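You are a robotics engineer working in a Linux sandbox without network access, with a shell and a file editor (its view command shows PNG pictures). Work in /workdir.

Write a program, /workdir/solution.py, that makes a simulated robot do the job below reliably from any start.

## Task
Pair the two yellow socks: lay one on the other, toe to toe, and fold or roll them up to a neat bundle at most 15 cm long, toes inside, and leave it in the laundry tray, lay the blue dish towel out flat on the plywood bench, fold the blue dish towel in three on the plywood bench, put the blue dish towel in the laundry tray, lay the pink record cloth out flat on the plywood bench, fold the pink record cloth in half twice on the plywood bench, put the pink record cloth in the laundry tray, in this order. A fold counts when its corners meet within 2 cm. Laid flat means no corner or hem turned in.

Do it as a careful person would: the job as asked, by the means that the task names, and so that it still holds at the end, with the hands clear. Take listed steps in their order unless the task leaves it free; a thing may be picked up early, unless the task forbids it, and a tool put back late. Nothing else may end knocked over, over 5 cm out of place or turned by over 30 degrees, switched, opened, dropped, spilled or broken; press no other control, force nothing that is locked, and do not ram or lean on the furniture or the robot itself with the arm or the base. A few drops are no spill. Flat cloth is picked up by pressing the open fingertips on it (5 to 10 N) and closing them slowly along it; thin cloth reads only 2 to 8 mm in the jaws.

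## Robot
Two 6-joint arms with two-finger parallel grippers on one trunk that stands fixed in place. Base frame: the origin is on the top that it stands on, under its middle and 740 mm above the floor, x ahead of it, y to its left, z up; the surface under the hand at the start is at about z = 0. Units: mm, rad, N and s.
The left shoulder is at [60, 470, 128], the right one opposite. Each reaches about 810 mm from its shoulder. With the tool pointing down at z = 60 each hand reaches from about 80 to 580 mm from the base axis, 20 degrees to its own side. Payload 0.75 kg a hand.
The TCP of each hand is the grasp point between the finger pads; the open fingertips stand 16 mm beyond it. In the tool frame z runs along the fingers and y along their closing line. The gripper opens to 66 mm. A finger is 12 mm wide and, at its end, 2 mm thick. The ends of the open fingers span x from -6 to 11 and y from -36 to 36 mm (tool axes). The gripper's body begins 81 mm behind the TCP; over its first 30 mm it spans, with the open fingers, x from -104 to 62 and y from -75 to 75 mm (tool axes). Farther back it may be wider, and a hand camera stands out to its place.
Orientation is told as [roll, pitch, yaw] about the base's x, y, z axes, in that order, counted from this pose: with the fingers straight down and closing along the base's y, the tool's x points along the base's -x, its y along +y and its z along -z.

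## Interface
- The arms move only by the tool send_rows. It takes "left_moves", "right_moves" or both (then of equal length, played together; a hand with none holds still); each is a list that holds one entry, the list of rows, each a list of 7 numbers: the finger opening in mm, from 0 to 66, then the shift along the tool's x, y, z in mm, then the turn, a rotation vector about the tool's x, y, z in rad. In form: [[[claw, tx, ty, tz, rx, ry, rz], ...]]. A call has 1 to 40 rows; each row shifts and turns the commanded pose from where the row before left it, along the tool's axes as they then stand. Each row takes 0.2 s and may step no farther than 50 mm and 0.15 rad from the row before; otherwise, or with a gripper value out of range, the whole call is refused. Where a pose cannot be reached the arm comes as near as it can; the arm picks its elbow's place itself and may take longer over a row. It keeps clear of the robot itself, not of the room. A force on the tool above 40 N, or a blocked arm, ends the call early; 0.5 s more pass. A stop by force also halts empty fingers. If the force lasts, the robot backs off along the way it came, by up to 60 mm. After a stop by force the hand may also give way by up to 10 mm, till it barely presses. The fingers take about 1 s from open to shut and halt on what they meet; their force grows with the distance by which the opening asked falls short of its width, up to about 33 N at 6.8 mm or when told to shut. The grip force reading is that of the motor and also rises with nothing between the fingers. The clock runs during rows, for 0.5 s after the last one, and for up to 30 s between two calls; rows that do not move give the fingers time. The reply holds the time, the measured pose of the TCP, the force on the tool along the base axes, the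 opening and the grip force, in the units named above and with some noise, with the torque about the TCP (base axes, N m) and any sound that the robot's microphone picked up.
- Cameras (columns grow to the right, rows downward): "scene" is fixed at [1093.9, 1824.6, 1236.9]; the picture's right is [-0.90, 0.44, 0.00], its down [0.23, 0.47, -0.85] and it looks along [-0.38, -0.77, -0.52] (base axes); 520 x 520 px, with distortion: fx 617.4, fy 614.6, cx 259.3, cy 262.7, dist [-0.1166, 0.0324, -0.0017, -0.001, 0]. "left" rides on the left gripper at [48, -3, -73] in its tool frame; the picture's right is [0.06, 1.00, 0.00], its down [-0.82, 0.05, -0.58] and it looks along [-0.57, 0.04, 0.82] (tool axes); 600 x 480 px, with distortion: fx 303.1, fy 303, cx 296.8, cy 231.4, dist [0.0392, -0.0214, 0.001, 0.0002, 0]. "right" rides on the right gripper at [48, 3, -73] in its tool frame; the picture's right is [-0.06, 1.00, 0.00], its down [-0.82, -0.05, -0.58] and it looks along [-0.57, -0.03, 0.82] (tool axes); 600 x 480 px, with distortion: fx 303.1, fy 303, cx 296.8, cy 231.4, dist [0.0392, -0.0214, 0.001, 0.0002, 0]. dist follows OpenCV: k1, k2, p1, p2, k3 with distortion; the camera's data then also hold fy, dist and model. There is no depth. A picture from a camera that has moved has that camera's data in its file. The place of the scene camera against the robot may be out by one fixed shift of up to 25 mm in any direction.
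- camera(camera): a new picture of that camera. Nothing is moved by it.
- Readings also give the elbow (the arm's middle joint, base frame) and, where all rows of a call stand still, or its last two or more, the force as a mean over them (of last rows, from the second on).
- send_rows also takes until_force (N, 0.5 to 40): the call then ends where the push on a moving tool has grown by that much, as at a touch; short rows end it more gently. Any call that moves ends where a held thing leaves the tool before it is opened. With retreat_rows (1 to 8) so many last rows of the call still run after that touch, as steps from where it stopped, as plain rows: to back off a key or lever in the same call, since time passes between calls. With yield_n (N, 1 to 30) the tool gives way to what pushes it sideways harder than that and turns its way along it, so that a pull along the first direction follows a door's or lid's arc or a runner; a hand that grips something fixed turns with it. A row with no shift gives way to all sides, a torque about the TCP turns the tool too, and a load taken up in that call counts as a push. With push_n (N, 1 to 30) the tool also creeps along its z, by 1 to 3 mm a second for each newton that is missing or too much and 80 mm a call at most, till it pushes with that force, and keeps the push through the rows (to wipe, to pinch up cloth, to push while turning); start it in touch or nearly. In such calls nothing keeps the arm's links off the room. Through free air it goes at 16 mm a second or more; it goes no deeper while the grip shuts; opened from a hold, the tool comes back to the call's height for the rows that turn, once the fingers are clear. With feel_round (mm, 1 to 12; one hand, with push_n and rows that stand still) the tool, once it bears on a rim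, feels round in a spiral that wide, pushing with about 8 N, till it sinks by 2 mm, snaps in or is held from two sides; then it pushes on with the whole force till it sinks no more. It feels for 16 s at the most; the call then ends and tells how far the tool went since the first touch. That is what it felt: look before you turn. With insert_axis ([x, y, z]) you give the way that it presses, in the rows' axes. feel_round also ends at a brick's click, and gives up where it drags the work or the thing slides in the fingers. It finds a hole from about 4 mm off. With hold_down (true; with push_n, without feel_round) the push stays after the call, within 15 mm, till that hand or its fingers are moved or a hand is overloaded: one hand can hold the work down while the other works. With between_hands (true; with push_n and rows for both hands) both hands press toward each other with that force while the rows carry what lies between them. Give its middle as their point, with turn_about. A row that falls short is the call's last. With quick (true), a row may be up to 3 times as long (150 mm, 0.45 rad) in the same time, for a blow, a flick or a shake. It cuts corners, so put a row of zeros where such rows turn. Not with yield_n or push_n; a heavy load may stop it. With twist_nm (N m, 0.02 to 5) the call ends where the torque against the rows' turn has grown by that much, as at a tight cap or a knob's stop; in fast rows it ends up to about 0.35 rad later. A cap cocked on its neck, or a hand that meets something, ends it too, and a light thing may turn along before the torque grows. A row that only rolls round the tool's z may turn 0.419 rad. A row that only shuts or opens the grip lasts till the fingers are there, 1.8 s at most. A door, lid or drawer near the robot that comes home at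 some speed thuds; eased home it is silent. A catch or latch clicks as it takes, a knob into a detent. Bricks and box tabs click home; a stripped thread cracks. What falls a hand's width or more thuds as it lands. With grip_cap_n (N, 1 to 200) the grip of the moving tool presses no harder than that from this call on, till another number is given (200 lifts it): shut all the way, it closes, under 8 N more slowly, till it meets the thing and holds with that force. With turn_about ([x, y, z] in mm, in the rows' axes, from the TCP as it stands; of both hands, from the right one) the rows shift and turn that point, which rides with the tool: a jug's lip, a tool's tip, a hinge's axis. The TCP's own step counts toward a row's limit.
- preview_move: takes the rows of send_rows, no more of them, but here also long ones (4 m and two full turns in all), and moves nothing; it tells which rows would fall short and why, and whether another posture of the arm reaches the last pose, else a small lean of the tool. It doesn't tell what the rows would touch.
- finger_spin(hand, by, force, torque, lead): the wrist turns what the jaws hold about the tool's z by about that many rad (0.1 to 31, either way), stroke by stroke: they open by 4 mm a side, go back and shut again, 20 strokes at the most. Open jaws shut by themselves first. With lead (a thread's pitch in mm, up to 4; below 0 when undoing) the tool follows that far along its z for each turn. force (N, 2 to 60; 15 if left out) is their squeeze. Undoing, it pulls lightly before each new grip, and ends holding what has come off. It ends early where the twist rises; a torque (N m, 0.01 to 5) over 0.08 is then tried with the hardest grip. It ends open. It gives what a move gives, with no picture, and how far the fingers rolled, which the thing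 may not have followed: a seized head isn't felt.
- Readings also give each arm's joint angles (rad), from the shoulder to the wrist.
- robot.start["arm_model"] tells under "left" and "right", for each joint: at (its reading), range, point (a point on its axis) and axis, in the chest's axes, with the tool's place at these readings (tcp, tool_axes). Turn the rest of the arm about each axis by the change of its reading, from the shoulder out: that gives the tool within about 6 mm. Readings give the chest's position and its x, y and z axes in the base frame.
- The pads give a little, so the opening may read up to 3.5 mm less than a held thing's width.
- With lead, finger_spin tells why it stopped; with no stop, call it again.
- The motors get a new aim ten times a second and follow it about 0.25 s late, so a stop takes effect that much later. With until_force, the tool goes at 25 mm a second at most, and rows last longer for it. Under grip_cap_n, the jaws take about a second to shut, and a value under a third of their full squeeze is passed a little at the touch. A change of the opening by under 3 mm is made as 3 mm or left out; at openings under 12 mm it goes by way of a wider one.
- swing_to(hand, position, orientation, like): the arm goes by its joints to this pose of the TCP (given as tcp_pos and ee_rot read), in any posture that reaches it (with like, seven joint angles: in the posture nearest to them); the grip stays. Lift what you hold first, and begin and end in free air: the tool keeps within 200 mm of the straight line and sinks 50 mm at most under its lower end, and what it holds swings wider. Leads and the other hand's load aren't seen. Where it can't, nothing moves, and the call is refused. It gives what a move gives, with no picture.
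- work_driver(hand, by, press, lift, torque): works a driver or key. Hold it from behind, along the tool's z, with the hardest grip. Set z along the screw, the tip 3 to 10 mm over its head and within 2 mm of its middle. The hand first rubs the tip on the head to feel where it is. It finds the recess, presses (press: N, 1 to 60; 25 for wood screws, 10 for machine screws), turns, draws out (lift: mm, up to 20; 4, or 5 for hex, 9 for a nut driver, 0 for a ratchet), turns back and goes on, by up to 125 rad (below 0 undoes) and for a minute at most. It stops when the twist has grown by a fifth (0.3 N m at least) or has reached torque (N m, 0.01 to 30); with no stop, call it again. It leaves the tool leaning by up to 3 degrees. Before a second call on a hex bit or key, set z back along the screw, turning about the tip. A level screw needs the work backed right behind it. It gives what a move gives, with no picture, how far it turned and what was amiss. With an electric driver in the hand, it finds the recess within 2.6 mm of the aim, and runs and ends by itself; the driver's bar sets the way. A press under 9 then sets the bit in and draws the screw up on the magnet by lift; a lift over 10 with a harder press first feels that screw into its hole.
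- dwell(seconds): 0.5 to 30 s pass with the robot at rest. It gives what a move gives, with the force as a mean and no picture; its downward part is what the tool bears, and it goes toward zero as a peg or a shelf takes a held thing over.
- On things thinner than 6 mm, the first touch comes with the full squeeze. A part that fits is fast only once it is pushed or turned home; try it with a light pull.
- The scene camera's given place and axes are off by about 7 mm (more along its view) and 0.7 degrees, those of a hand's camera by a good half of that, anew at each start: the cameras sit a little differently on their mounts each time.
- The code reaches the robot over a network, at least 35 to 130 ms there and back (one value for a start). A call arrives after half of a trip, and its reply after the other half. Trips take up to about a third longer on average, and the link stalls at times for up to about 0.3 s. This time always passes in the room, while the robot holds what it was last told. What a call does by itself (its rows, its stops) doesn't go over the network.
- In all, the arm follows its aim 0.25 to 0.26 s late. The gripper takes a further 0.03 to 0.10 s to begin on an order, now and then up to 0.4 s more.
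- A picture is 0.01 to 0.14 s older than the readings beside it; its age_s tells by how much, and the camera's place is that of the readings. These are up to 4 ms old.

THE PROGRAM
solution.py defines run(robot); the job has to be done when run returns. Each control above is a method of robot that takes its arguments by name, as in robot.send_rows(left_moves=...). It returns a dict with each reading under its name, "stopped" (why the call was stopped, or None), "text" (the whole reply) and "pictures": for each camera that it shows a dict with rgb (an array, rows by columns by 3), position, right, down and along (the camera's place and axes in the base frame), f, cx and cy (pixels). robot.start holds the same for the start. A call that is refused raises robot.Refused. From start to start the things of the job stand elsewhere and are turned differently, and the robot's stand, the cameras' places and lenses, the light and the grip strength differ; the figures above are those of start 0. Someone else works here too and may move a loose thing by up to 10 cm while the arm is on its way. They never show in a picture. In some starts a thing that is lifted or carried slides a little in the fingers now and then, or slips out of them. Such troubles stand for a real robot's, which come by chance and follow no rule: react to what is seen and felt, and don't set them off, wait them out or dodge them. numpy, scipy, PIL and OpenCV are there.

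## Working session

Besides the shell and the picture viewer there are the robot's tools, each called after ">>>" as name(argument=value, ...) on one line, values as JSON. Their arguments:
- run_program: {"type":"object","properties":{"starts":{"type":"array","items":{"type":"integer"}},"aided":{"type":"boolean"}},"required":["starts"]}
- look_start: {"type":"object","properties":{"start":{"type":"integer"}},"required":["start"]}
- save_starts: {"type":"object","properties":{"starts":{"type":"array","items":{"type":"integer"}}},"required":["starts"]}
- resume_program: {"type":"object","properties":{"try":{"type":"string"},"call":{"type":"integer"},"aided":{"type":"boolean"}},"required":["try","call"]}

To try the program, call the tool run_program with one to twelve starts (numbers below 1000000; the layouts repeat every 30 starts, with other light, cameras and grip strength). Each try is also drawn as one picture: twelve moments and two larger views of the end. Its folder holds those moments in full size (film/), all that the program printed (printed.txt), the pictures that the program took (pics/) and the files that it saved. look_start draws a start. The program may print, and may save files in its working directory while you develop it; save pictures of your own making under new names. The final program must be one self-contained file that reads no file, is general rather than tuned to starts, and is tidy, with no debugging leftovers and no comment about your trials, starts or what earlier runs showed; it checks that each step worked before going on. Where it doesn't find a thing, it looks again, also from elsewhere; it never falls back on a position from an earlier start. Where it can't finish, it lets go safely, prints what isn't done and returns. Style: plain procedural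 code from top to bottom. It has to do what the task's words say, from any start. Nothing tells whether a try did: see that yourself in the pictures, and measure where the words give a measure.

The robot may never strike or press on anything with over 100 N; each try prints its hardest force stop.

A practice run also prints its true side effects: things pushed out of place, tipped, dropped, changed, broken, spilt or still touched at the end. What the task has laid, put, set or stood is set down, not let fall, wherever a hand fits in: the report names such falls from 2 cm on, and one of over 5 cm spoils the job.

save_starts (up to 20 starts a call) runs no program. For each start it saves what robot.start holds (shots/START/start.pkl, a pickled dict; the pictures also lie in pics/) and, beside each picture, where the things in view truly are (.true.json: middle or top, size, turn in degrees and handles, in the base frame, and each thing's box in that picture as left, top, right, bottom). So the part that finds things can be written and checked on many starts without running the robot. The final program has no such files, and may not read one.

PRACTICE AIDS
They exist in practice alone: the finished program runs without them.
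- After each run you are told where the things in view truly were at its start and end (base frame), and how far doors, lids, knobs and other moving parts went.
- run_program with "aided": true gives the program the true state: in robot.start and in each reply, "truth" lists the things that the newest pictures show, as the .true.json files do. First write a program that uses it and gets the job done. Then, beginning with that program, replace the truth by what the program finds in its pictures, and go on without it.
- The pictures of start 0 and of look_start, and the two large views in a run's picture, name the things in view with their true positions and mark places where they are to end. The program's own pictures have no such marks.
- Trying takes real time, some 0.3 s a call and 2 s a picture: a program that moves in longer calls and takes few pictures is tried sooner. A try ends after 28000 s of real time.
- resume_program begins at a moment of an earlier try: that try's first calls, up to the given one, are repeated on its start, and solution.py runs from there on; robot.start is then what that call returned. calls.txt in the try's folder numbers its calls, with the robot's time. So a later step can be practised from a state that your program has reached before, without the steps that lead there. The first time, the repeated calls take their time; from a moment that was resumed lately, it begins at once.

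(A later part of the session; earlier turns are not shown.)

```bash
cd /workdir/dev; python3 tl.py 045
```

```text
== start1092
    bundle [106.98 124.79] | v37 t218 SPREAD 94 [[10,-24,15],[-38,-29,8],[3,14,46],[26,40,48]] top 48
  flat t=253.0..736.6 .24 .47 .61 .86 .37 .36 .61 .70 .52 .57 .56 .43 .63 .58 .34 .31 .59
    crashed SystemError: time cap

== start1093
  flat t=72.2..138.0 .22 .41 .93
    lost {'left': '0.0/0.0', 'right': '2.5/9.6'}
  flat t=160.8..255.0 .28 .42 .60 .66
    lost {'left': '0.3/0.5', 'right': '2.8/2.5'}
  flat t=278.8..481.7 .28 .27 .36 .43 .93 1.00 1.00
    skew 12 | v66 t481 diag 14 sides [272, 275, 395, 399] z [1, 16, 4, 8] top 16
    pulled 9 -2
    skew -2 | v70 t497 diag 5 sides [272, 275, 401, 408] z [1, 16, 5, 8] top 16
    fold | v72 t509 diag 13 sides [273, 275, 315, 323] z [1, 16, 6, 8] top 42
    size [136.37 283.79] fill 0.96 | v77 t552 [[190,150,1],[163,-126,3],[281,-150,18],[321,117,10]] top 22
    gap 13 [-1. 1.] | v78 t554 [[190,150,1],[163,-126,3],[281,-150,18],[321,117,10]] top 22
    gap 4 [-1. -1.] | v79 t556 [[190,150,1],[163,-126,3],[281,-150,18],[321,117,10]] top 22
    gap 16 [1. 1.] | v80 t558 [[190,150,1],[163,-126,3],[281,-150,18],[321,117,10]] top 22
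    gap 16 [ 1. -1.] | v81 t561 [[190,150,1],[163,-126,3],[281,-150,18],[321,117,10]] top 22
    scooped | v85 t598 [[175,152,1],[155,-125,1],[245,-143,49],[276,116,43]] top 49
    landed | v85 t605 [[444,147,64],[299,6,13],[527,-139,11],[554,120,18]] top 64
    landed stroked | v85 t611 [[443,152,58],[306,-3,11],[585,-121,11],[554,124,5]] top 58
  flat t=639.4..699.7 .50 .37 .81
    lost {'left': '0.3/0.2', 'right': '2.2/22.0'}
  flat t=724.3..756.0 .23 .51
    crashed SystemError: time cap

== start1095
  flat t=65.6..232.0 .21 .43 .78 .94 .98 1.02 1.03
    skew -0 | v33 t232 diag 5 sides [269, 277, 399, 406] z [4, 1, 8, 8] top 9
    fold | v35 t243 diag 3 sides [270, 276, 342, 342] z [1, 1, 6, 6] top 39
    size [142.56 282.76] fill 0.96 | v40 t284 [[313,146,4],[299,-126,2],[164,-116,2],[178,151,4]] top 17
    gap 5 [-1. 1.] | v41 t286 [[313,146,4],[299,-126,2],[164,-116,2],[178,151,4]] top 17
    gap 4 [-1. -1.] | v42 t288 [[313,146,4],[299,-126,2],[164,-116,2],[178,151,4]] top 17
    gap 4 [1. 1.] | v43 t290 [[313,146,4],[299,-126,2],[164,-116,2],[178,151,4]] top 17
    gap 7 [ 1. -1.] | v44 t292 [[313,146,4],[299,-126,2],[164,-116,2],[178,151,4]] top 17
    scooped | v48 t322 [[284,148,52],[263,-117,53],[155,-118,3],[166,150,4]] top 53
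    landed | v48 t329 [[528,162,12],[539,-99,14],[410,-136,19],[329,80,1]] top 51
    landed stroked | v48 t336 [[526,163,11],[538,-95,8],[407,-137,14],[325,79,1]] top 51
  flat t=360.0..723.8 .40 .32 .47 .42 .86 .92 .91 .86 .90 1.02 1.02 1.03 1.02
    skew 7 | v107 t723 diag 9 sides [264, 273, 395, 404] z [9, 10, 1, 1] top 12
    fold | v109 t735 diag 15 sides [265, 273, 308, 325] z [8, 10, 2, 1] top 49
    crashed SystemError: time cap

== start1097
  flat t=66.2..167.0 .23 .35 .95 1.01
    skew -19 | v22 t167 diag 18 sides [269, 270, 401, 406] z [1, 1, 4, 11] top 11
    pulled 12 -1
    skew -6 | v26 t182 diag 10 sides [270, 272, 410, 411] z [1, 1, 4, 12] top 12
    fold | v28 t193 diag 15 sides [273, 275, 309, 314] z [1, 1, 4, 12] top 44
    size [141.42 297.4 ] fill 0.92 | v33 t235 [[296,152,1],[293,-116,18],[175,-131,1],[187,142,1]] top 20
  flat t=235.2..295.4 .35 .67 1.02
    skew 2 | v42 t295 diag 2 sides [268, 274, 404, 407] z [3, 12, 8, 11] top 12
    fold | v44 t307 diag 14 sides [273, 275, 327, 342] z [3, 14, 5, 10] top 32
    size [138.2 283.52] fill 0.98 | v49 t346 [[165,-128,1],[185,147,9],[309,142,18],[280,-130,18]] top 20
    gap 16 [-1. 1.] | v50 t348 [[165,-128,1],[185,147,9],[309,142,18],[280,-130,18]] top 20
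    gap 26 [-1. -1.] | v51 t350 [[165,-128,1],[185,147,9],[309,142,18],[280,-130,18]] top 20
  flat t=350.4..539.3 .35 .66 .84 1.02 1.03 1.00 1.00 1.03
    skew 2 | v81 t539 diag 3 sides [273, 277, 405, 409] z [1, 1, 1, 1] top 8
    fold | v83 t551 diag 10 sides [273, 276, 322, 339] z [1, 1, 1, 1] top 41
    size [145.23 2847] fill 0.98 | v89 t593 [[189,154,1],[160,-119,1],[300,-142,2],[327,131,3]] top 20
    gap 18 [-1. 1.] | v90 t595 [[189,154,1],[160,-119,1],[300,-142,2],[327,131,3]] top 20
    gap 8 [-1. -1.] | v91 t597 [[189,154,1],[160,-119,1],[300,-142,2],[327,131,3]] top 20
    gap 18 [1. 1.] | v92 t599 [[189,154,1],[160,-119,1],[300,-142,2],[327,131,3]] top 20
    gap 4 [ 1. -1.] | v93 t601 [[189,154,1],[160,-119,1],[300,-142,2],[327,131,3]] top 20
    scooped | v97 t636 [[178,156,1],[150,-117,1],[255,-132,22],[284,132,29]] top 43
    landed | v97 t643 [[389,151,5],[396,-126,5],[545,-128,5],[540,135,6]] top 24
    landed stroked | v97 t650 [[387,149,5],[395,-124,5],[544,-130,5],[538,137,6]] top 24
    size [155.54 279.66] fill 0.97 | v102 t674 [[296,565,5],[326,293,5],[475,299,5],[447,565,6]] top 24
  flat t=674.3..730.5 .38 .22 .46
    crashed SystemError: time cap

== start1099
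  flat t=70.2..134.7 .21 .54 .60
    lost {'left': '2.7/9.0', 'right': '0.0/18.5'}
  flat t=159.9..323.6 .21 .35 .32 .34 .64 1.00 1.00
    skew -11 | v49 t323 diag 10 sides [264, 272, 404, 405] z [9, 10, 1, 5] top 10
    pulled 8 0
    skew -6 | v52 t336 diag 6 sides [265, 273, 408, 413] z [9, 10, 1, 5] top 10
    fold | v54 t349 diag 11 sides [265, 271, 337, 346] z [9, 10, 1, 5] top 40
    size [172.91 275.28] fill 0.97 | v58 t386 [[151,-124,10],[168,139,10],[332,135,2],[323,-133,4]] top 15
  flat t=386.3..444.4 .42 .77 1.01
    skew -14 | v66 t444 diag 17 sides [268, 275, 403, 409] z [8, 12, 1, 1] top 12
    pulled 10 -2
    skew -9 | v70 t459 diag 9 sides [270, 275, 409, 411] z [6, 13, 1, 1] top 13
    pulled 8 -3
    skew end | v74 t475 diag 4 sides [269, 275, 409, 412] z [6, 13, 1, 1] top 13
    fold | v76 t486 diag 19 sides [269, 276, 298, 321] z [7, 13, 1, 1] top 43
    size [145.88 290.32] fill 0.94 | v79 t503 [[224,-145,5],[187,120,2],[321,157,19],[342,-117,9]] top 21
    gap 5 [-1. 1.] | v80 t505 [[224,-145,5],[187,120,2],[321,157,19],[342,-117,9]] top 21
    gap 36 [-1. -1.] | v81 t507 [[224,-145,5],[187,120,2],[321,157,19],[342,-117,9]] top 21
  flat t=507.2..663.0 .36 .48 .83 .98 .99 .98
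    skew -6 | v102 t663 diag 10 sides [260, 263, 395, 407] z [7, 10, 10, 4] top 18
    fold | v104 t675 diag 14 sides [263, 269, 342, 350] z [5, 10, 8, 4] top 37
    size [171.42 279.15] fill 0.92 | v109 t718 [[323,140,12],[316,-119,10],[152,-117,5],[176,155,1]] top 21
  flat t=718.8..748.2 .40 .75
    crashed SystemError: time cap

== start1101
  flat t=69.5..456.1 .21 .40 .50 .35 .33 .43 .94 .94 .93 .91 .93 .92 .97
    skew 10 | v60 t456 diag 24 sides [255, 273, 376, 411] z [12, 17, 9, 1] top 17
    pulled 8 -3
    skew 5 | v62 t467 diag 18 sides [256, 273, 383, 410] z [12, 17, 9, 1] top 17
    fold | v64 t477 diag 20 sides [256, 275, 305, 345] z [12, 17, 7, 1] top 30
    size [143.56 2705] fill 0.98 | v66 t491 [[153,129,2],[142,-133,11],[267,-157,10],[295,115,12]] top 19
    gap 15 [-1. 1.] | v67 t493 [[153,129,2],[142,-133,11],[267,-157,10],[295,115,12]] top 19
    gap 19 [-1. -1.] | v68 t495 [[153,129,2],[142,-133,11],[267,-157,10],[295,115,12]] top 19
    gap 3 [1. 1.] | v69 t497 [[153,129,2],[142,-133,11],[267,-157,10],[295,115,12]] top 19
    gap 4 [ 1. -1.] | v70 t500 [[153,129,2],[142,-133,11],[267,-157,10],[295,115,12]] top 19
    scooped | v74 t536 [[139,129,4],[139,-130,13],[223,-139,55],[250,103,22]] top 55
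    landed | v74 t542 [[137,128,6],[155,-131,13],[525,-135,15],[517,130,5]] top 37
    landed stroked | v74 t549 [[137,128,6],[155,-131,13],[524,-136,13],[517,131,5]] top 37
  flat t=577.2..752.2 .76 .76 .71 .80 .50 .73 .50
    crashed SystemError: time cap

== start1102
  flat t=81.7..190.4 .25 .44 .71 1.00 .99
    skew 10 | v19 t190 diag 10 sides [252, 252, 254, 258] z [1, 1, 18, 1] top 18
    pulled 8 -2
    skew 4 | v22 t203 diag 4 sides [254, 257, 258, 259] z [1, 1, 18, 1] top 18
    fold | v23 t213 [[274,147,1],[473,128,1],[451,-127,16],[270,-110,2]] top 40
    size [133.33 269.36] fill 0.97 | v25 t228 pairs [9,18] [-18,-13] z [1, 12, 1, 3] top 21
    gap 25 [-1. 1.] | v26 t230 pairs [9,18] [-18,-13] z [1, 12, 1, 3] top 21
  flat t=230.1..322.4 .52 .45 .56 .95
    skew 11 | v37 t322 diag 11 sides [243, 249, 249, 251] z [6, 10, 1, 11] top 14
    pulled 8 -1
    skew -4 | v40 t336 diag 3 sides [249, 253, 253, 254] z [6, 10, 1, 13] top 13
    fold | v41 t345 [[473,-113,1],[453,148,9],[257,129,1],[292,-120,14]] top 40
    size [135.21 271.62] fill 0.92 | v43 t360 pairs [-10,8] [-18,8] z [1, 9, 14, 1] top 28
    gap 45 [1. 1.] | v44 t362 pairs [-10,8] [-18,8] z [1, 9, 14, 1] top 28
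  flat t=362.6..594.0 .51 .47 .36 .39 .51 .34 .30 .58 1.00
    skew -3 | v71 t594 diag 1 sides [246, 255, 258, 263] z [9, 3, 1, 1] top 12
    fold | v72 t604 [[407,-118,8],[413,145,3],[206,150,1],[198,-112,1]] top 38
    size [130.55 268.76] fill 0.99 | v74 t619 pairs [2,1] [4,-1] z [11, 7, 6, 1] top 13
    gap 4 [1. 1.] | v75 t621 pairs [2,1] [4,-1] z [11, 7, 6, 1] top 13
    gap 7 [ 1. -1.] | v76 t623 pairs [2,1] [4,-1] z [11, 7, 6, 1] top 13
    overhang -384 [-01 1. ] | v77 t626 pairs [2,1] [4,-1] z [11, 7, 6, 1] top 13
    overhang 24 [-02 1. ] | v80 t640 pairs [2,0] [3,1] z [-2, 7, 7, -8] top 10
    fold | v80 t640 pairs [2,0] [3,1] z [-2, 7, 7, -8] top 10
    gripped [-0.37  3.57 -0.16 -0.02 -0.01  0.02] 1.9/21.0
    over [ 4. -2.] depth 25 | v80 t653 SPREAD 71 [[-8,-32,80],[4,34,7],[6,34,6],[-3,-36,84]] top 98
    size [133.23 133.3 ] fill 0.99 | v83 t661 SPREAD 8 [[-2,-3,6],[-1,3,4],[1,4,2],[1,-4,9]] top 14
    gap 7 [1. 1.] | v84 t663 SPREAD 8 [[-2,-3,6],[-1,3,4],[1,4,2],[1,-4,9]] top 14
    overhang -245 [-0.67 -0.74] | v90 t688 SPREAD 8 [[-2,-3,6],[-1,3,4],[1,4,2],[1,-4,9]] top 14
    overhang 37 [0. 1.] | v93 t703 SPREAD 8 [[-1,2,-6],[3,-1,-9],[3,-2,-12],[-4,1,-1]] top 14
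    gripped [ 0.08  3.64 -0.   -0.02 -0.    0.02] 3.0/20.4
    scooped | v93 t711 SPREAD 9 [[-1,3,12],[3,-2,11],[3,-3,10],[-5,1,15]] top 15
    landed | v93 t719 SPREAD 10 [[2,2,14],[-2,-4,16],[-4,-4,16],[2,4,16]] top 19
    size [131.7 135.63] fill 0.98 | v98 t741 SPREAD 11 [[2,2,14],[-2,-3,16],[-5,-3,16],[3,4,16]] top 19
    gap 9 [-1. -1.] | v99 t744 SPREAD 11 [[2,2,14],[-2,-3,16],[-5,-3,16],[3,4,16]] top 19
    done p 744.1

== start1103
  flat t=87.6..183.7 .26 .42 .74 .99 1.01
    skew 15 | v19 t183 diag 9 sides [251, 251, 254, 257] z [1, 1, 19, 1] top 19
    pulled 10 1
    skew -2 | v22 t197 diag 6 sides [256, 259, 260, 260] z [1, 1, 18, 1] top 18
    fold | v23 t205 [[238,155,1],[435,169,1],[452,-90,17],[266,-101,1]] top 39
    size [130.5 266.5] fill 0.99 | v25 t221 pairs [-8,-2] [11,9] z [2, 2, 1, 2] top 13
    gap 7 [-1. 1.] | v26 t223 pairs [-8,-2] [11,9] z [2, 2, 1, 2] top 13
    gap 4 [-1. -1.] | v27 t225 pairs [-8,-2] [11,9] z [2, 2, 1, 2] top 13
    overhang -385 [-03 1. ] | v28 t227 pairs [-8,-2] [11,9] z [2, 2, 1, 2] top 13
    overhang 25 [02 1. ] | v31 t240 pairs [-8,-1] [9,-3] z [2, 2, -18, -5] top 12
    fold | v31 t240 pairs [-8,-1] [9,-3] z [2, 2, -18, -5] top 12
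    gripped [-0.13  4.71  0.1  -0.01 -0.01  0.02] 2.1/33.3
    over [-6. 0.] depth 27 | v31 t253 pairs [-8,-1] [1,23] z [2, 2, 99, 84] top 99
    size [133.33 134.8 ] fill 0.99 | v34 t261 SPREAD 12 [[2,4,3],[-6,2,2],[-1,-4,22],[5,-3,13]] top 22
    gap 16 [-1. 1.] | v35 t263 SPREAD 12 [[2,4,3],[-6,2,2],[-1,-4,22],[5,-3,13]] top 22
    overhang -248 [ 0.66 -0.75] | v40 t286 SPREAD 12 [[2,4,3],[-6,2,2],[-1,-4,22],[5,-3,13]] top 22
    overhang 30 [0.1 0.99] | v42 t299 SPREAD 10 [[-4,-1,0],[1,-4,-5],[4,1,20],[1,6,11]] top 20
    gripped [-0.08  5.28  1.43 -0.02 -0.01  0.03] 3.1/32.8
    scooped | v42 t308 SPREAD 26 [[-4,-6,9],[3,-9,9],[4,17,6],[-1,-2,9]] top 15
    landed | v42 t316 SPREAD 43 [[-11,-5,6],[-10,-13,6],[20,18,22],[0,1,16]] top 22
    size [134.38 134.79] fill 0.98 | v47 t338 SPREAD 43 [[-10,-7,6],[-8,-14,6],[18,20,22],[0,0,16]] top 22
    gap 40 [-1. -1.] | v48 t341 SPREAD 43 [[-10,-7,6],[-8,-14,6],[18,20,22],[0,0,16]] top 22
  flat t=341.0..632.1 .27 .28 .31 .38 .56 .48 .29 .46 .98 .98 1.02 1.03
    skew -1 | v85 t632 diag 11 sides [249, 256, 260, 260] z [1, 15, 1, 14] top 15
    fold | v86 t641 [[264,-105,1],[468,-83,17],[452,177,1],[248,156,14]] top 39
    size [136.59 256.44] fill 0.91 | v88 t658 [[320,-138,1],[323,-138,1],[459,-21,1],[330,99,13]] top 31
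    gap 18 [-1. 1.] | v89 t660 [[320,-138,1],[323,-138,1],[459,-21,1],[330,99,13]] top 31
    gap 4 [-1. -1.] | v90 t662 [[320,-138,1],[323,-138,1],[459,-21,1],[330,99,13]] top 31
    overhang -408 [07 1. ] | v91 t664 [[320,-138,1],[323,-138,1],[459,-21,1],[330,99,13]] top 31
    overhang 17 [04 1. ] | v93 t677 [[316,-569,-10],[317,-563,-12],[448,-446,1],[321,-323,14]] top 33
    overhang 23 [01 1. ] | v95 t686 [[317,-570,-22],[317,-564,-23],[444,-452,1],[317,-328,13]] top 33
    fold | v95 t686 [[317,-570,-22],[317,-564,-23],[444,-452,1],[317,-328,13]] top 33
    gripped [-0.2   2.03 -1.49 -0.02 -0.01  0.02] 8.4/33.0
    over [-2. -4.] depth 23 | v95 t698 [[320,-410,99],[344,-441,79],[443,-455,1],[316,-332,13]] top 99
    size [134.54 1386] fill 0.94 | v97 t709 pairs [-8,8] [-4,-14] z [7, 16, 1, 14] top 38
    gap 28 [-1. 1.] | v98 t711 pairs [-8,8] [-4,-14] z [7, 16, 1, 14] top 38
  flat t=711.5..735.5 .26 .25
    crashed SystemError: time cap

== start1104
  flat t=82.4..201.8 .30 .49 .81 1.09 1.08
    skew 5 | v19 t201 diag 1 sides [252, 255, 257, 266] z [10, 1, 3, 11] top 11
    fold | v20 t211 [[262,-126,8],[451,-113,1],[442,153,2],[245,135,10]] top 38
    size [140.48 292.97] fill 0.95 | v22 t226 pairs [15,-18] [-34,12] z [6, 1, 4, 12] top 19
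  flat t=226.8..442.2 .58 .73 1.09 1.07 1.08 1.07 1.09 1.09
    skew 1 | v46 t442 diag 7 sides [254, 257, 264, 266] z [7, 1, 3, 8] top 9
    fold | v47 t452 [[256,-112,8],[453,-113,1],[455,151,4],[264,155,10]] top 41
    size [137.1 283.37] fill 0.98 | v49 t468 pairs [-18,2] [18,-3] z [9, 11, 6, 9] top 16
    gap 21 [-1. 1.] | v50 t470 pairs [-18,2] [18,-3] z [9, 11, 6, 9] top 16
  flat t=470.2..658.9 .57 .59 1.03 1.03 1.06 1.06 1.08
    skew -2 | v71 t658 diag 7 sides [253, 256, 256, 261] z [13, 1, 3, 12] top 13
    fold | v72 t668 [[273,-124,11],[459,-100,1],[445,150,5],[274,142,12]] top 41
    size [131.27 292.2 ] fill 0.94 | v74 t683 pairs [-1,-14] [-32,27] z [11, 12, 2, 9] top 18
  flat t=683.1..739.1 .54 .77 1.06
    crashed SystemError: time cap

== start1106
  flat t=79.3..229.3 .30 .49 .84 .92 1.03 1.01
    skew 2 | v22 t229 diag 9 sides [249, 257, 258, 264] z [3, 1, 10, 9] top 10
    fold | v23 t239 [[433,-122,2],[462,143,1],[281,155,10],[273,-105,9]] top 42
    size [133.78 275.6 ] fill 0.86 | v25 t254 pairs [23,19] [-35,19] z [1, 9, 12, 6] top 30
  flat t=254.0..412.0 .47 .51 .39 .45 .55 1.01 1.00
    skew -3 | v44 t412 diag 3 sides [250, 254, 259, 266] z [2, 1, 3, 9] top 12
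    fold | v45 t421 [[447,-115,3],[438,149,1],[225,142,1],[238,-120,12]] top 35
    size [131.4 266.65] fill 0.96 | v47 t436 pairs [1,-1] [2,4] z [1, 3, 3, 11] top 16
    gap 4 [-1. 1.] | v48 t438 pairs [1,-1] [2,4] z [1, 3, 3, 11] top 16
    gap 8 [-1. -1.] | v49 t440 pairs [1,-1] [2,4] z [1, 3, 3, 11] top 16
    overhang -387 [-02 1. ] | v50 t442 pairs [1,-1] [2,4] z [1, 3, 3, 11] top 16
    overhang 18 [-03 1. ] | v52 t455 pairs [2,0] [3,3] z [-7, 2, 3, 12] top 15
    overhang 26 [-0. 1.] | v54 t464 pairs [2,0] [2,-5] z [-20, 2, 3, -2] top 10
    fold | v54 t464 pairs [2,0] [2,-5] z [-20, 2, 3, -2] top 10
    gripped [-0.73  2.   -0.79 -0.02 -0.01  0.02] 1.9/8.9
    over [ 0. -6.] depth 26 | v54 t476 SPREAD 69 [[0,-38,103],[-3,31,3],[-1,30,4],[6,-24,85]] top 103
    size [131.88 1341] fill 0.96 | v56 t483 SPREAD 10 [[2,4,8],[-3,-5,1],[0,-4,1],[2,3,1]] top 27
    gap 11 [-1. 1.] | v57 t485 SPREAD 10 [[2,4,8],[-3,-5,1],[0,-4,1],[2,3,1]] top 27
    overhang -235 [ 0.71 -0.7 ] | v62 t508 SPREAD 10 [[2,4,8],[-3,-5,1],[0,-4,1],[2,3,1]] top 27
    overhang 32 [08 1. ] | v65 t522 SPREAD 9 [[-3,-3,1],[5,2,-10],[3,3,-9],[-3,-1,-7]] top 24
    gripped [ 0.5   3.32  0.04 -0.02 -0.    0.02] 3.0/29.2
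    scooped | v65 t531 SPREAD 8 [[-3,-2,13],[5,0,10],[3,3,10],[-3,-2,12]] top 24
    landed | v65 t539 SPREAD 7 [[-1,2,9],[2,-4,5],[2,0,6],[-2,2,6]] top 29
    size [137.1 137.62] fill 0.98 | v70 t561 SPREAD 7 [[-1,2,8],[2,-4,5],[2,0,6],[-2,2,6]] top 29
    gap 3 [-1. -1.] | v71 t564 SPREAD 7 [[-1,2,8],[2,-4,5],[2,0,6],[-2,2,6]] top 29
    done p 564.1

== start1108
  flat t=84.4..157.4 .32 .74 .97 .97
    skew 36 | v15 t157 diag 38 sides [243, 245, 255, 256] z [12, 16, 1, 2] top 18
    pulled 20 1
    skew 14 | v18 t170 diag 14 sides [255, 257, 260, 263] z [13, 15, 1, 2] top 16
    pulled 10 -1
    skew end | v21 t183 diag 3 sides [257, 262, 263, 264] z [12, 12, 1, 2] top 12
    fold | v22 t191 [[375,-118,10],[385,145,10],[185,154,1],[183,-108,2]] top 42
    size [132.68 271.95] fill 0.99 | v24 t206 pairs [15,2] [26,3] z [10, 13, 1, 1] top 16
    gap 34 [1. 1.] | v25 t208 pairs [15,2] [26,3] z [10, 13, 1, 1] top 16
  flat t=208.1..296.7 .53 .90 1.00 1.03
    skew 11 | v36 t296 diag 10 sides [251, 257, 259, 264] z [9, 18, 8, 10] top 18
    pulled 8 0
    skew 3 | v39 t309 diag 5 sides [254, 258, 261, 267] z [9, 21, 8, 10] top 21
    fold | v40 t320 [[433,-103,7],[419,154,20],[222,140,5],[256,-125,9]] top 32
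    size [206.68 267.42] fill 0.94 | v43 t323 [[433,-103,7],[419,154,20],[222,140,5],[256,-125,9]] top 32
  flat t=323.8..363.9 .77 1.00 1.00
    skew -2 | v50 t363 diag 4 sides [251, 256, 260, 263] z [1, 1, 1, 1] top 8
    fold | v51 t373 [[200,-96,1],[221,166,1],[426,150,1],[407,-110,1]] top 42
    size [130. 270.] fill 0.98 | v53 t390 pairs [0,0] [0,2] z [7, 1, 2, 7] top 18
    gap 4 [1. 1.] | v54 t392 pairs [0,0] [0,2] z [7, 1, 2, 7] top 18
    gap 7 [ 1. -1.] | v55 t394 pairs [0,0] [0,2] z [7, 1, 2, 7] top 18
    overhang -389 [-0. 1.] | v56 t396 pairs [0,0] [0,2] z [7, 1, 2, 7] top 18
    overhang 20 [02 1. ] | v59 t411 pairs [0,-1] [0,2] z [-3, 1, 2, -2] top 19
    fold | v59 t411 pairs [0,-1] [0,2] z [-3, 1, 2, -2] top 19
    gripped [-0.11  4.12 -1.3  -0.02 -0.01  0.02] 1.9/32.0
    over [0. 2.] depth 23 | v59 t422 SPREAD 71 [[-4,-33,87],[5,35,1],[4,34,2],[-4,-35,84]] top 98
    size [134.61 135.66] fill 0.97 | v62 t431 SPREAD 3 [[1,0,3],[-1,1,1],[-1,0,2],[1,-1,2]] top 19
    gap 3 [1. 1.] | v63 t434 SPREAD 3 [[1,0,3],[-1,1,1],[-1,0,2],[1,-1,2]] top 19
    overhang -251 [-0.71 -0.71] | v69 t458 SPREAD 3 [[1,0,3],[-1,1,1],[-1,0,2],[1,-1,2]] top 19
    overhang 34 [01 1. ] | v72 t472 SPREAD 7 [[-2,-2,-8],[4,2,-13],[1,0,-11],[-1,-1,-9]] top 16
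    gripped [ 0.15  3.48 -1.46 -0.02 -0.01  0.02] 3.0/13.3
    scooped | v72 t480 SPREAD 6 [[-3,-1,13],[3,1,9],[1,0,10],[-2,-1,12]] top 16
    landed | v72 t488 SPREAD 5 [[-1,3,8],[0,-2,5],[1,0,6],[0,1,7]] top 26
    size [133.99 134.32] fill 0.97 | v78 t512 SPREAD 5 [[0,3,8],[0,-2,5],[1,0,6],[0,1,7]] top 26
    gap 4 [-1. -1.] | v79 t514 SPREAD 5 [[0,3,8],[0,-2,5],[1,0,6],[0,1,7]] top 26
    done p 514.6

== start1109
  flat t=86.9..228.4 .27 .39 .48 .76 .81 1.01
    skew -17 | v22 t228 diag 16 sides [250, 252, 256, 258] z [1, 1, 9, 1] top 10
    pulled 11 -1
    skew -9 | v25 t242 diag 8 sides [258, 259, 259, 259] z [1, 1, 10, 1] top 10
    fold | v26 t252 [[176,-114,1],[191,141,1],[352,156,6],[361,-105,1]] top 44
    size [131.14 280.51] fill 0.96 | v28 t269 pairs [-12,19] [-38,16] z [3, 8, 12, 2] top 19
    gap 46 [1. 1.] | v29 t271 pairs [-12,19] [-38,16] z [3, 8, 12, 2] top 19
  flat t=271.0..351.3 .53 .62 1.00 1.00
    skew -20 | v38 t351 diag 22 sides [245, 255, 256, 258] z [3, 1, 1, 1] top 11
    pulled 13 1
    skew -6 | v41 t363 diag 9 sides [258, 258, 263, 263] z [3, 1, 1, 1] top 10
    fold | v42 t373 diag 13 sides [213, 214, 256, 263] z [2, 1, 2, 1] top 39
    size [130. 272.] fill 0.99 | v44 t389 pairs [6,8] [0,11] z [8, 2, 1, 9] top 10
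    gap 12 [-1. 1.] | v45 t391 pairs [6,8] [0,11] z [8, 2, 1, 9] top 10
    gap 3 [-1. -1.] | v46 t393 pairs [6,8] [0,11] z [8, 2, 1, 9] top 10
    overhang -389 [0. 1.] | v47 t395 pairs [6,8] [0,11] z [8, 2, 1, 9] top 10
    overhang 26 [03 1. ] | v50 t410 pairs [6,8] [0,10] z [7, 2, 1, 7] top 8
    fold | v50 t410 pairs [6,8] [0,10] z [7, 2, 1, 7] top 8
    gripped [-0.15  4.91 -1.33 -0.02 -0.01  0.02] 1.9/33.3
    over [ 0. -2.] depth 28 | v50 t423 SPREAD 84 [[2,-33,92],[-4,34,2],[2,42,1],[1,-42,82]] top 96
    size [133.31 133.81] fill 0.98 | v53 t431 SPREAD 15 [[5,4,4],[-4,0,5],[-1,5,1],[1,-10,3]] top 16
    gap 12 [-1. 1.] | v54 t433 SPREAD 15 [[5,4,4],[-4,0,5],[-1,5,1],[1,-10,3]] top 16
    overhang -241 [ 0.69 -0.72] | v60 t458 SPREAD 15 [[5,4,4],[-4,0,5],[-1,5,1],[1,-10,3]] top 16
    overhang 32 [08 1. ] | v63 t473 SPREAD 15 [[-5,-3,-4],[3,-4,-12],[-4,1,-19],[7,6,-2]] top 15
    gripped [-0.89  2.53 -1.52 -0.02 -0.01  0.02] 3.4/9.0
    scooped | v63 t482 SPREAD 11 [[-5,0,12],[2,-4,12],[-4,3,8],[6,3,11]] top 15
    landed | v63 t490 SPREAD 17 [[-3,5,8],[-3,-4,9],[-6,0,5],[11,1,8]] top 21
    size [135.54 1378] fill 0.96 | v68 t513 SPREAD 17 [[-2,5,8],[-3,-4,9],[-5,0,5],[12,1,8]] top 21
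    gap 14 [-1. -1.] | v69 t516 SPREAD 17 [[-2,5,8],[-3,-4,9],[-5,0,5],[12,1,8]] top 21
    done p 516.1
```

```bash
cd /workdir; for s in 1093 1095 1097 1101; do echo "== $s"; grep -n "RES" runs/045_start$s/log.txt | grep -B12 -A3 "RES scooped" | grep -v "gapat\|RES gap" | cut -c1-330; ls runs/045_start$s/p*.png | tr '\n' ' '; done; grep -c . runs/045_start1093/log.txt; for r in 03[0-9] 04[0-4]; do grep -H "landed stroked" runs/${r}_start*/log.txt 2>/dev/null | cut -c1-150; done | sed 's/runs\///; s/\/log.txt:RES landed stroked//'
```

```text
== 1093
543:RES tray (array([412., 450.]), np.float64(-9.0)) 0.96 [415.0, 445.0, 18.0] 80.0
547:RES wall 2.8/24.4 [-2.55 -0.04 -2.76  0.01 -0.   -0.02]
553:RES tray (array([550.,   6.]), np.float64(0.0)) 0.69 [547.0, 2.0, 18.0] 89.0
565:RES pinch 56 7 3.5 {'left': 'err=[1. 2.] z=1 F=10.8 -> 4.3/3.2 lean=[-0.03 -0.18] roll=0.000', 'right': 'err=[-1. -3.] z=4 F=22.0 -> 4.3/25.3 lean=[0.03 0.18] roll=0.000'}
568:RES scooped view 85 t 598.9 [[175, 152, 1], [155, -125, 1], [245, -143, 49], [276, 116, 43]] open 0.31 top 49.0 size None
571:RES down {'left': array([ 3., -1.,  1.]), 'right': array([-1., -1.,  1.])}
575:RES landed view 85 t 605.2 [[444, 147, 64], [299, 6, 13], [527, -139, 11], [554, 120, 18]] open 0.47 top 64.0 size None
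581:RES landed stroked view 85 t 611.9 [[443, 152, 58], [306, -3, 11], [585, -121, 11], [554, 124, 5]] open 0.5 top 58.0 size None
runs/045_start1093/p001.png runs/045_start1093/p002.png runs/045_start1093/p003.png runs/045_start1093/p004.png == 1095
302:RES tray (array([470., 412.]), np.float64(6.0)) 0.92 [471.0, 410.0, 18.0] 96.0
306:RES wall 2.6/25.8 [-0.34  3.47  1.53  0.01  0.   -0.01]
312:RES tray (array([546.,  28.]), np.float64(1.0)) 0.58 [548.0, 22.0, 18.0] 91.0
323:RES pinch 56 7 3.5 {'left': 'err=[1. 4.] z=2 F=12.7 -> 9.6/24.1 lean=[-0.01 -0.18] roll=0.000', 'right': 'err=[-1. -2.] z=2 F=21.0 -> 3.4/25.9 lean=[0.01 0.18] roll=0.000'}
326:RES scooped view 48 t 322.7 [[284, 148, 52], [263, -117, 53], [155, -118, 3], [166, 150, 4]] open 0.31 top 53.0 size None
329:RES down {'left': array([1., 0., 0.]), 'right': array([ 1.,  0., -4.])}
333:RES landed view 48 t 329.4 [[528, 162, 12], [539, -99, 14], [410, -136, 19], [329, 80, 1]] open 0.4 top 51.0 size None
340:RES landed stroked view 48 t 336.6 [[526, 163, 11], [538, -95, 8], [407, -137, 14], [325, 79, 1]] open 0.4 top 51.0 size None
runs/045_start1095/p001.png runs/045_start1095/p002.png runs/045_start1095/p003.png runs/045_start1095/p004.png == 1097
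612:RES tray (array([470., 446.]), np.float64(4.0)) 0.99 [468.0, 443.0, 18.0] 93.0
616:RES wall 2.6/33.0 [ 1.33  0.18 -3.11 -0.   -0.   -0.01]
622:RES tray (array([556.,  10.]), np.float64(0.0)) 0.63 [556.0, 12.0, 18.0] 90.0
632:RES pinch 56 7 3.5 {'left': 'err=[1. 2.] z=2 F=7.6 -> 2.6/32.9 lean=[-0.02 -0.18] roll=0.000', 'right': 'err=[-1. -2.] z=4 F=21.9 -> 2.7/31.3 lean=[0.02 0.18] roll=0.000'}
635:RES scooped view 97 t 636.9 [[178, 156, 1], [150, -117, 1], [255, -132, 22], [284, 132, 29]] open 0.3 top 43.0 size None
638:RES down {'left': array([-1., -0., -8.]), 'right': array([1., 1., 3.])}
642:RES landed view 97 t 643.7 [[389, 151, 5], [396, -126, 5], [545, -128, 5], [540, 135, 6]] open 0.38 top 24.0 size None
648:RES landed stroked view 97 t 650.2 [[387, 149, 5], [395, -124, 5], [544, -130, 5], [538, 137, 6]] open 0.38 top 24.0 size None
runs/045_start1097/p001.png runs/045_start1097/p002.png runs/045_start1097/p003.png runs/045_start1097/p004.png == 1101
489:RES tray (array([446., 434.]), np.float64(-7.0)) 0.94 [445.0, 440.0, 18.0] 84.0
493:RES wall 2.5/32.6 [-1.11 -0.01 -6.56  0.   -0.02  0.  ]
499:RES tray (array([522.,  -4.]), np.float64(0.0)) 0.74 [525.0, -1.0, 18.0] 91.0
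510:RES pinch 56 7 3.5 {'left': 'err=[1. 2.] z=4 F=19.8 -> 2.2/11.2 lean=[-0.02 -0.18] roll=0.000', 'right': 'err=[-1. -2.] z=3 F=8.9 -> 1.9/4.0 lean=[0.02 0.18] roll=0.000'}
513:RES scooped view 74 t 536.6 [[139, 129, 4], [139, -130, 13], [223, -139, 55], [250, 103, 22]] open 0.33 top 55.0 size None
516:RES down {'left': array([-1., -0.,  2.]), 'right': array([-0., -0.,  2.])}
520:RES landed view 74 t 542.6 [[137, 128, 6], [155, -131, 13], [525, -135, 15], [517, 130, 5]] open 0.94 top 37.0 size None
526:RES landed stroked view 74 t 549.0 [[137, 128, 6], [155, -131, 13], [524, -136, 13], [517, 131, 5]] open 0.94 top 37.0 size None
runs/045_start1101/p001.png runs/045_start1101/p002.png runs/045_start1101/p003.png runs/045_start1101/p004.png 752
042_start265 view 64 t 405.1 [[401, 163, 9], [418, -111, 5], [550, -106, 15], [546, 157, 22]] open 0.36 top 23.0 size 
043_start1023 view 69 t 454.7 [[552, 144, 26], [560, -125, 19], [410, -134, 10], [407, 137, 5]] open 0.37 top 30.0 siz
043_start1025 view 39 t 256.1 [[322, -83, 1], [395, 132, 5], [537, 110, 5], [518, -153, 5]] open 0.39 top 51.0 size No
043_start1045 view 65 t 394.3 [[386, 135, 5], [388, -136, 6], [523, -141, 16], [495, 128, 26]] open 0.34 top 28.0 size
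044_start1051 view 74 t 454.3 [[627, 161, 5], [648, -92, 5], [368, 20, 3], [496, 172, 31]] open 0.46 top 55.0 size Non
044_start1055 view 49 t 390.0 [[404, -44, 11], [642, -45, 13], [651, 96, 12], [401, 91, 1]] open 0.33 top 40.0 size No
```

```bash
cd /workdir; python3 - <<'EOF'
import cv2,numpy as np
rows=[np.hstack([cv2.imread(f'runs/045_start{s}/p00{k}.png') for k in (1,2,3,4)]) for s in (1093,1095,1097,1101)]
cv2.imwrite('pics/v.png',np.vstack(rows))
EOF
sed -n 554,582p runs/045_start1093/log.txt | cut -c1-260; cat dev/rv.py | head -30
```

```text
[413] rows=4 t=585.0 real=2244  | l [286. 143. 172.] [-1.72 -0.02 -0.18] lag[ 4. -0.  4.] Fz=2.4 op=65.7/0.2 | r [ 253. -141.  158.] [1.42 0.02 0.16] lag[  2.   2. -10.] Fz=1.2 op=66.0/0.1
[414] cam left
[415] cam right
    drift left [0. 0.] 0.99
    drift right [ 4. -2.] 0.98
[416] rows=2 t=586.5 real=2249  | l [307. 115.  82.] [-1.72 -0.09 -0.16] lag[1. 3. 1.] Fz=-1.0 op=56.1/0.0 | r [ 287. -122.   78.] [ 1.42 -0.04  0.17] lag[-0.  1. -2.] Fz=1.1 op=55.5/0.0
[417] rows=1 t=587.3 real=2250  | l [309. 112.  47.] [-1.71 -0.08 -0.17] lag[ 3. -0.  6.] Fz=1.6 op=56.1/0.0 | r [ 287. -122.   36.] [ 1.42 -0.04  0.18] lag[ 0.  2. -3.] Fz=2.5 op=55.5/0.1
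[418] rows=4 t=588.8 real=2253  | l [306. 114.   5.] [-1.72 -0.09 -0.17] lag[ 5. -1.  5.] Fz=2.2 op=56.1/0.0 | r [ 286. -125.    5.] [ 1.41 -0.04  0.18] lag[0. 2. 6.] Fz=21.9 op=54.6/0.0
[419] rows=2 t=589.8 real=2256  | l [306. 114.   2.] [-1.72 -0.09 -0.17] lag[ 5. -1.  5.] Fz=3.1 op=56.1/0.2 | r [ 286. -126.    4.] [ 1.41 -0.04  0.18] lag[0. 2. 6.] Fz=22.4 op=54.6/0.1
[420] rows=2 t=590.9 real=2261  | l [307. 114.   1.] [-1.71 -0.09 -0.17] lag[ 5. -1.  9.] Fz=10.8 op=55.5/0.0 | r [ 286. -126.    4.] [ 1.41 -0.04  0.18] lag[0. 2. 6.] Fz=22.0 op=54.6/0.0
[421] rows=13 t=598.9 real=2312  | l [272. 117.  27.] [-1.71 -0.35 -0.12] lag[ 4. -0. -6.] Fz=-2.1 op=4.3/3.2 | r [ 246. -122.   21.] [ 1.41 -0.31  0.2 ] lag[ -3.  -4. -14.] Fz=-3.9 op=4.3/25.3
RES pinch 56 7 3.5 {'left': 'err=[1. 2.] z=1 F=10.8 -> 4.3/3.2 lean=[-0.03 -0.18] roll=0.000', 'right': 'err=[-1. -3.] z=4 F=22.0 -> 4.3/25.3 lean=[0.03 0.18] roll=0.000'}
[422] cam left
[423] cam right
RES scooped view 85 t 598.9 [[175, 152, 1], [155, -125, 1], [245, -143, 49], [276, 116, 43]] open 0.31 top 49.0 size None
[424] rows=10 t=601.9 real=2330  | l [485. 127.  35.] [-1.72 -0.31 -0.16] lag[-2.  1.  2.] Fz=-0.8 op=4.0/3.3 | r [ 482. -115.   26.] [ 1.41 -0.3   0.22] lag[-5. -0. -7.] Fz=-0.3 op=4.3/25.2
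[425] rows=2 t=602.9 real=2335  | l [506. 125.  16.] [-1.72 -0.25 -0.2 ] lag[1. 0. 3.] Fz=2.4 op=4.0/3.6 | r [ 502. -115.   16.] [ 1.41 -0.27  0.25] lag[-5. -2. -9.] Fz=0.6 op=4.3/24.9
RES down {'left': array([ 3., -1.,  1.]), 'right': array([-1., -1.,  1.])}
[426] rows=6 t=605.2 real=2347  | l [557. 128.  68.] [-1.72  0.01 -0.21] lag[  4.   3. -18.] Fz=-0.2 op=34.1/0.1 | r [ 553. -117.   70.] [1.41 0.06 0.2 ] lag[ -3.  -3. -28.] Fz=-3.8 op=34.4/0.0
[427] cam left
[428] cam right
RES landed view 85 t 605.2 [[444, 147, 64], [299, 6, 13], [527, -139, 11], [554, 120, 18]] open 0.47 top 64.0 size None
[429] rows=3 t=607.0 real=2353  | l [477. 125.  45.] [-1.56  0.01 -0.17] lag[  0.  -1. -15.] Fz=-1.2 op=4.3/0.1 | r [ 471. -114.   36.] [ 1.57 -0.    0.15] lag[ -5.   0. -23.] Fz=-1.9 op=4.7/0.0
[430] rows=1 t=607.8 real=2354  | l [479. 125.  25.] [-1.56  0.03 -0.18] lag[ 2. -0.  4.] Fz=1.7 op=4.3/0.2 | r [ 473. -113.   20.] [1.58 0.02 0.17] lag[-4.  0. -4.] Fz=2.0 op=4.7/0.0
[431] rows=3 t=609.1 real=2358  | l [477. 127.   7.] [-1.56  0.03 -0.19] lag[ 4. -1.  9.] Fz=7.8 op=4.3/0.6 | r [ 477. -112.    9.] [1.57 0.03 0.19] lag[-2.  5.  8.] Fz=14.7 op=4.3/0.1
[432] rows=11 t=611.9 real=2373  | l [502. 132.  43.] [-1.56 -0.01 -0.16] lag[ -1.   3. -16.] Fz=-3.7 op=65.7/0.0 | r [ 502. -118.   33.] [ 1.57 -0.03  0.15] lag[ -6.  -2. -26.] Fz=-4.7 op=65.7/0.1
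[433] cam left
RES landed stroked view 85 t 611.9 [[443, 152, 58], [306, -3, 11], [585, -121, 11], [554, 124, 5]] open 0.5 top 58.0 size None
[434] rows=7 t=614.2 real=2378  | l [565. 166.  69.] [ 0.    0.07 -0.05] lag[ 1.  3. -0.] Fz=-0.5 op=40.3/0.0 | r [ 268. -442.  257.] [ 0.3  -0.01  0.  ] lag[-2. -2. -2.] Fz=2.2 op=40.3/0.0
"""rv.py colour half RUN_startS:view,... : raw first picture crop + mosaic round the thing"""
import sys,glob,pickle; sys.path.insert(0,'/workdir/dev')
import mos; from off import *
name=sys.argv[1]; h=float(sys.argv[2]); ims=[]
for a in sys.argv[4:]:
    run,sel=a.split(':')
    for v in sel.split(','):
        f=glob.glob(f'/workdir/runs/{run}/v{int(v):03d}*.pkl')[0]
        c=[t for n,v in pickle.load(open(f,"rb"))["truth"].items() if name in n for t in v][0]["centre"]
        ims.append(mos.one(f,name,int(sys.argv[3]),[max(c[0]-h,-38),max(c[1]-h,-598),c[0]+h,c[1]+h]))
tile(ims,min(len(ims),max(1,1900//ims[0].shape[1])))
```

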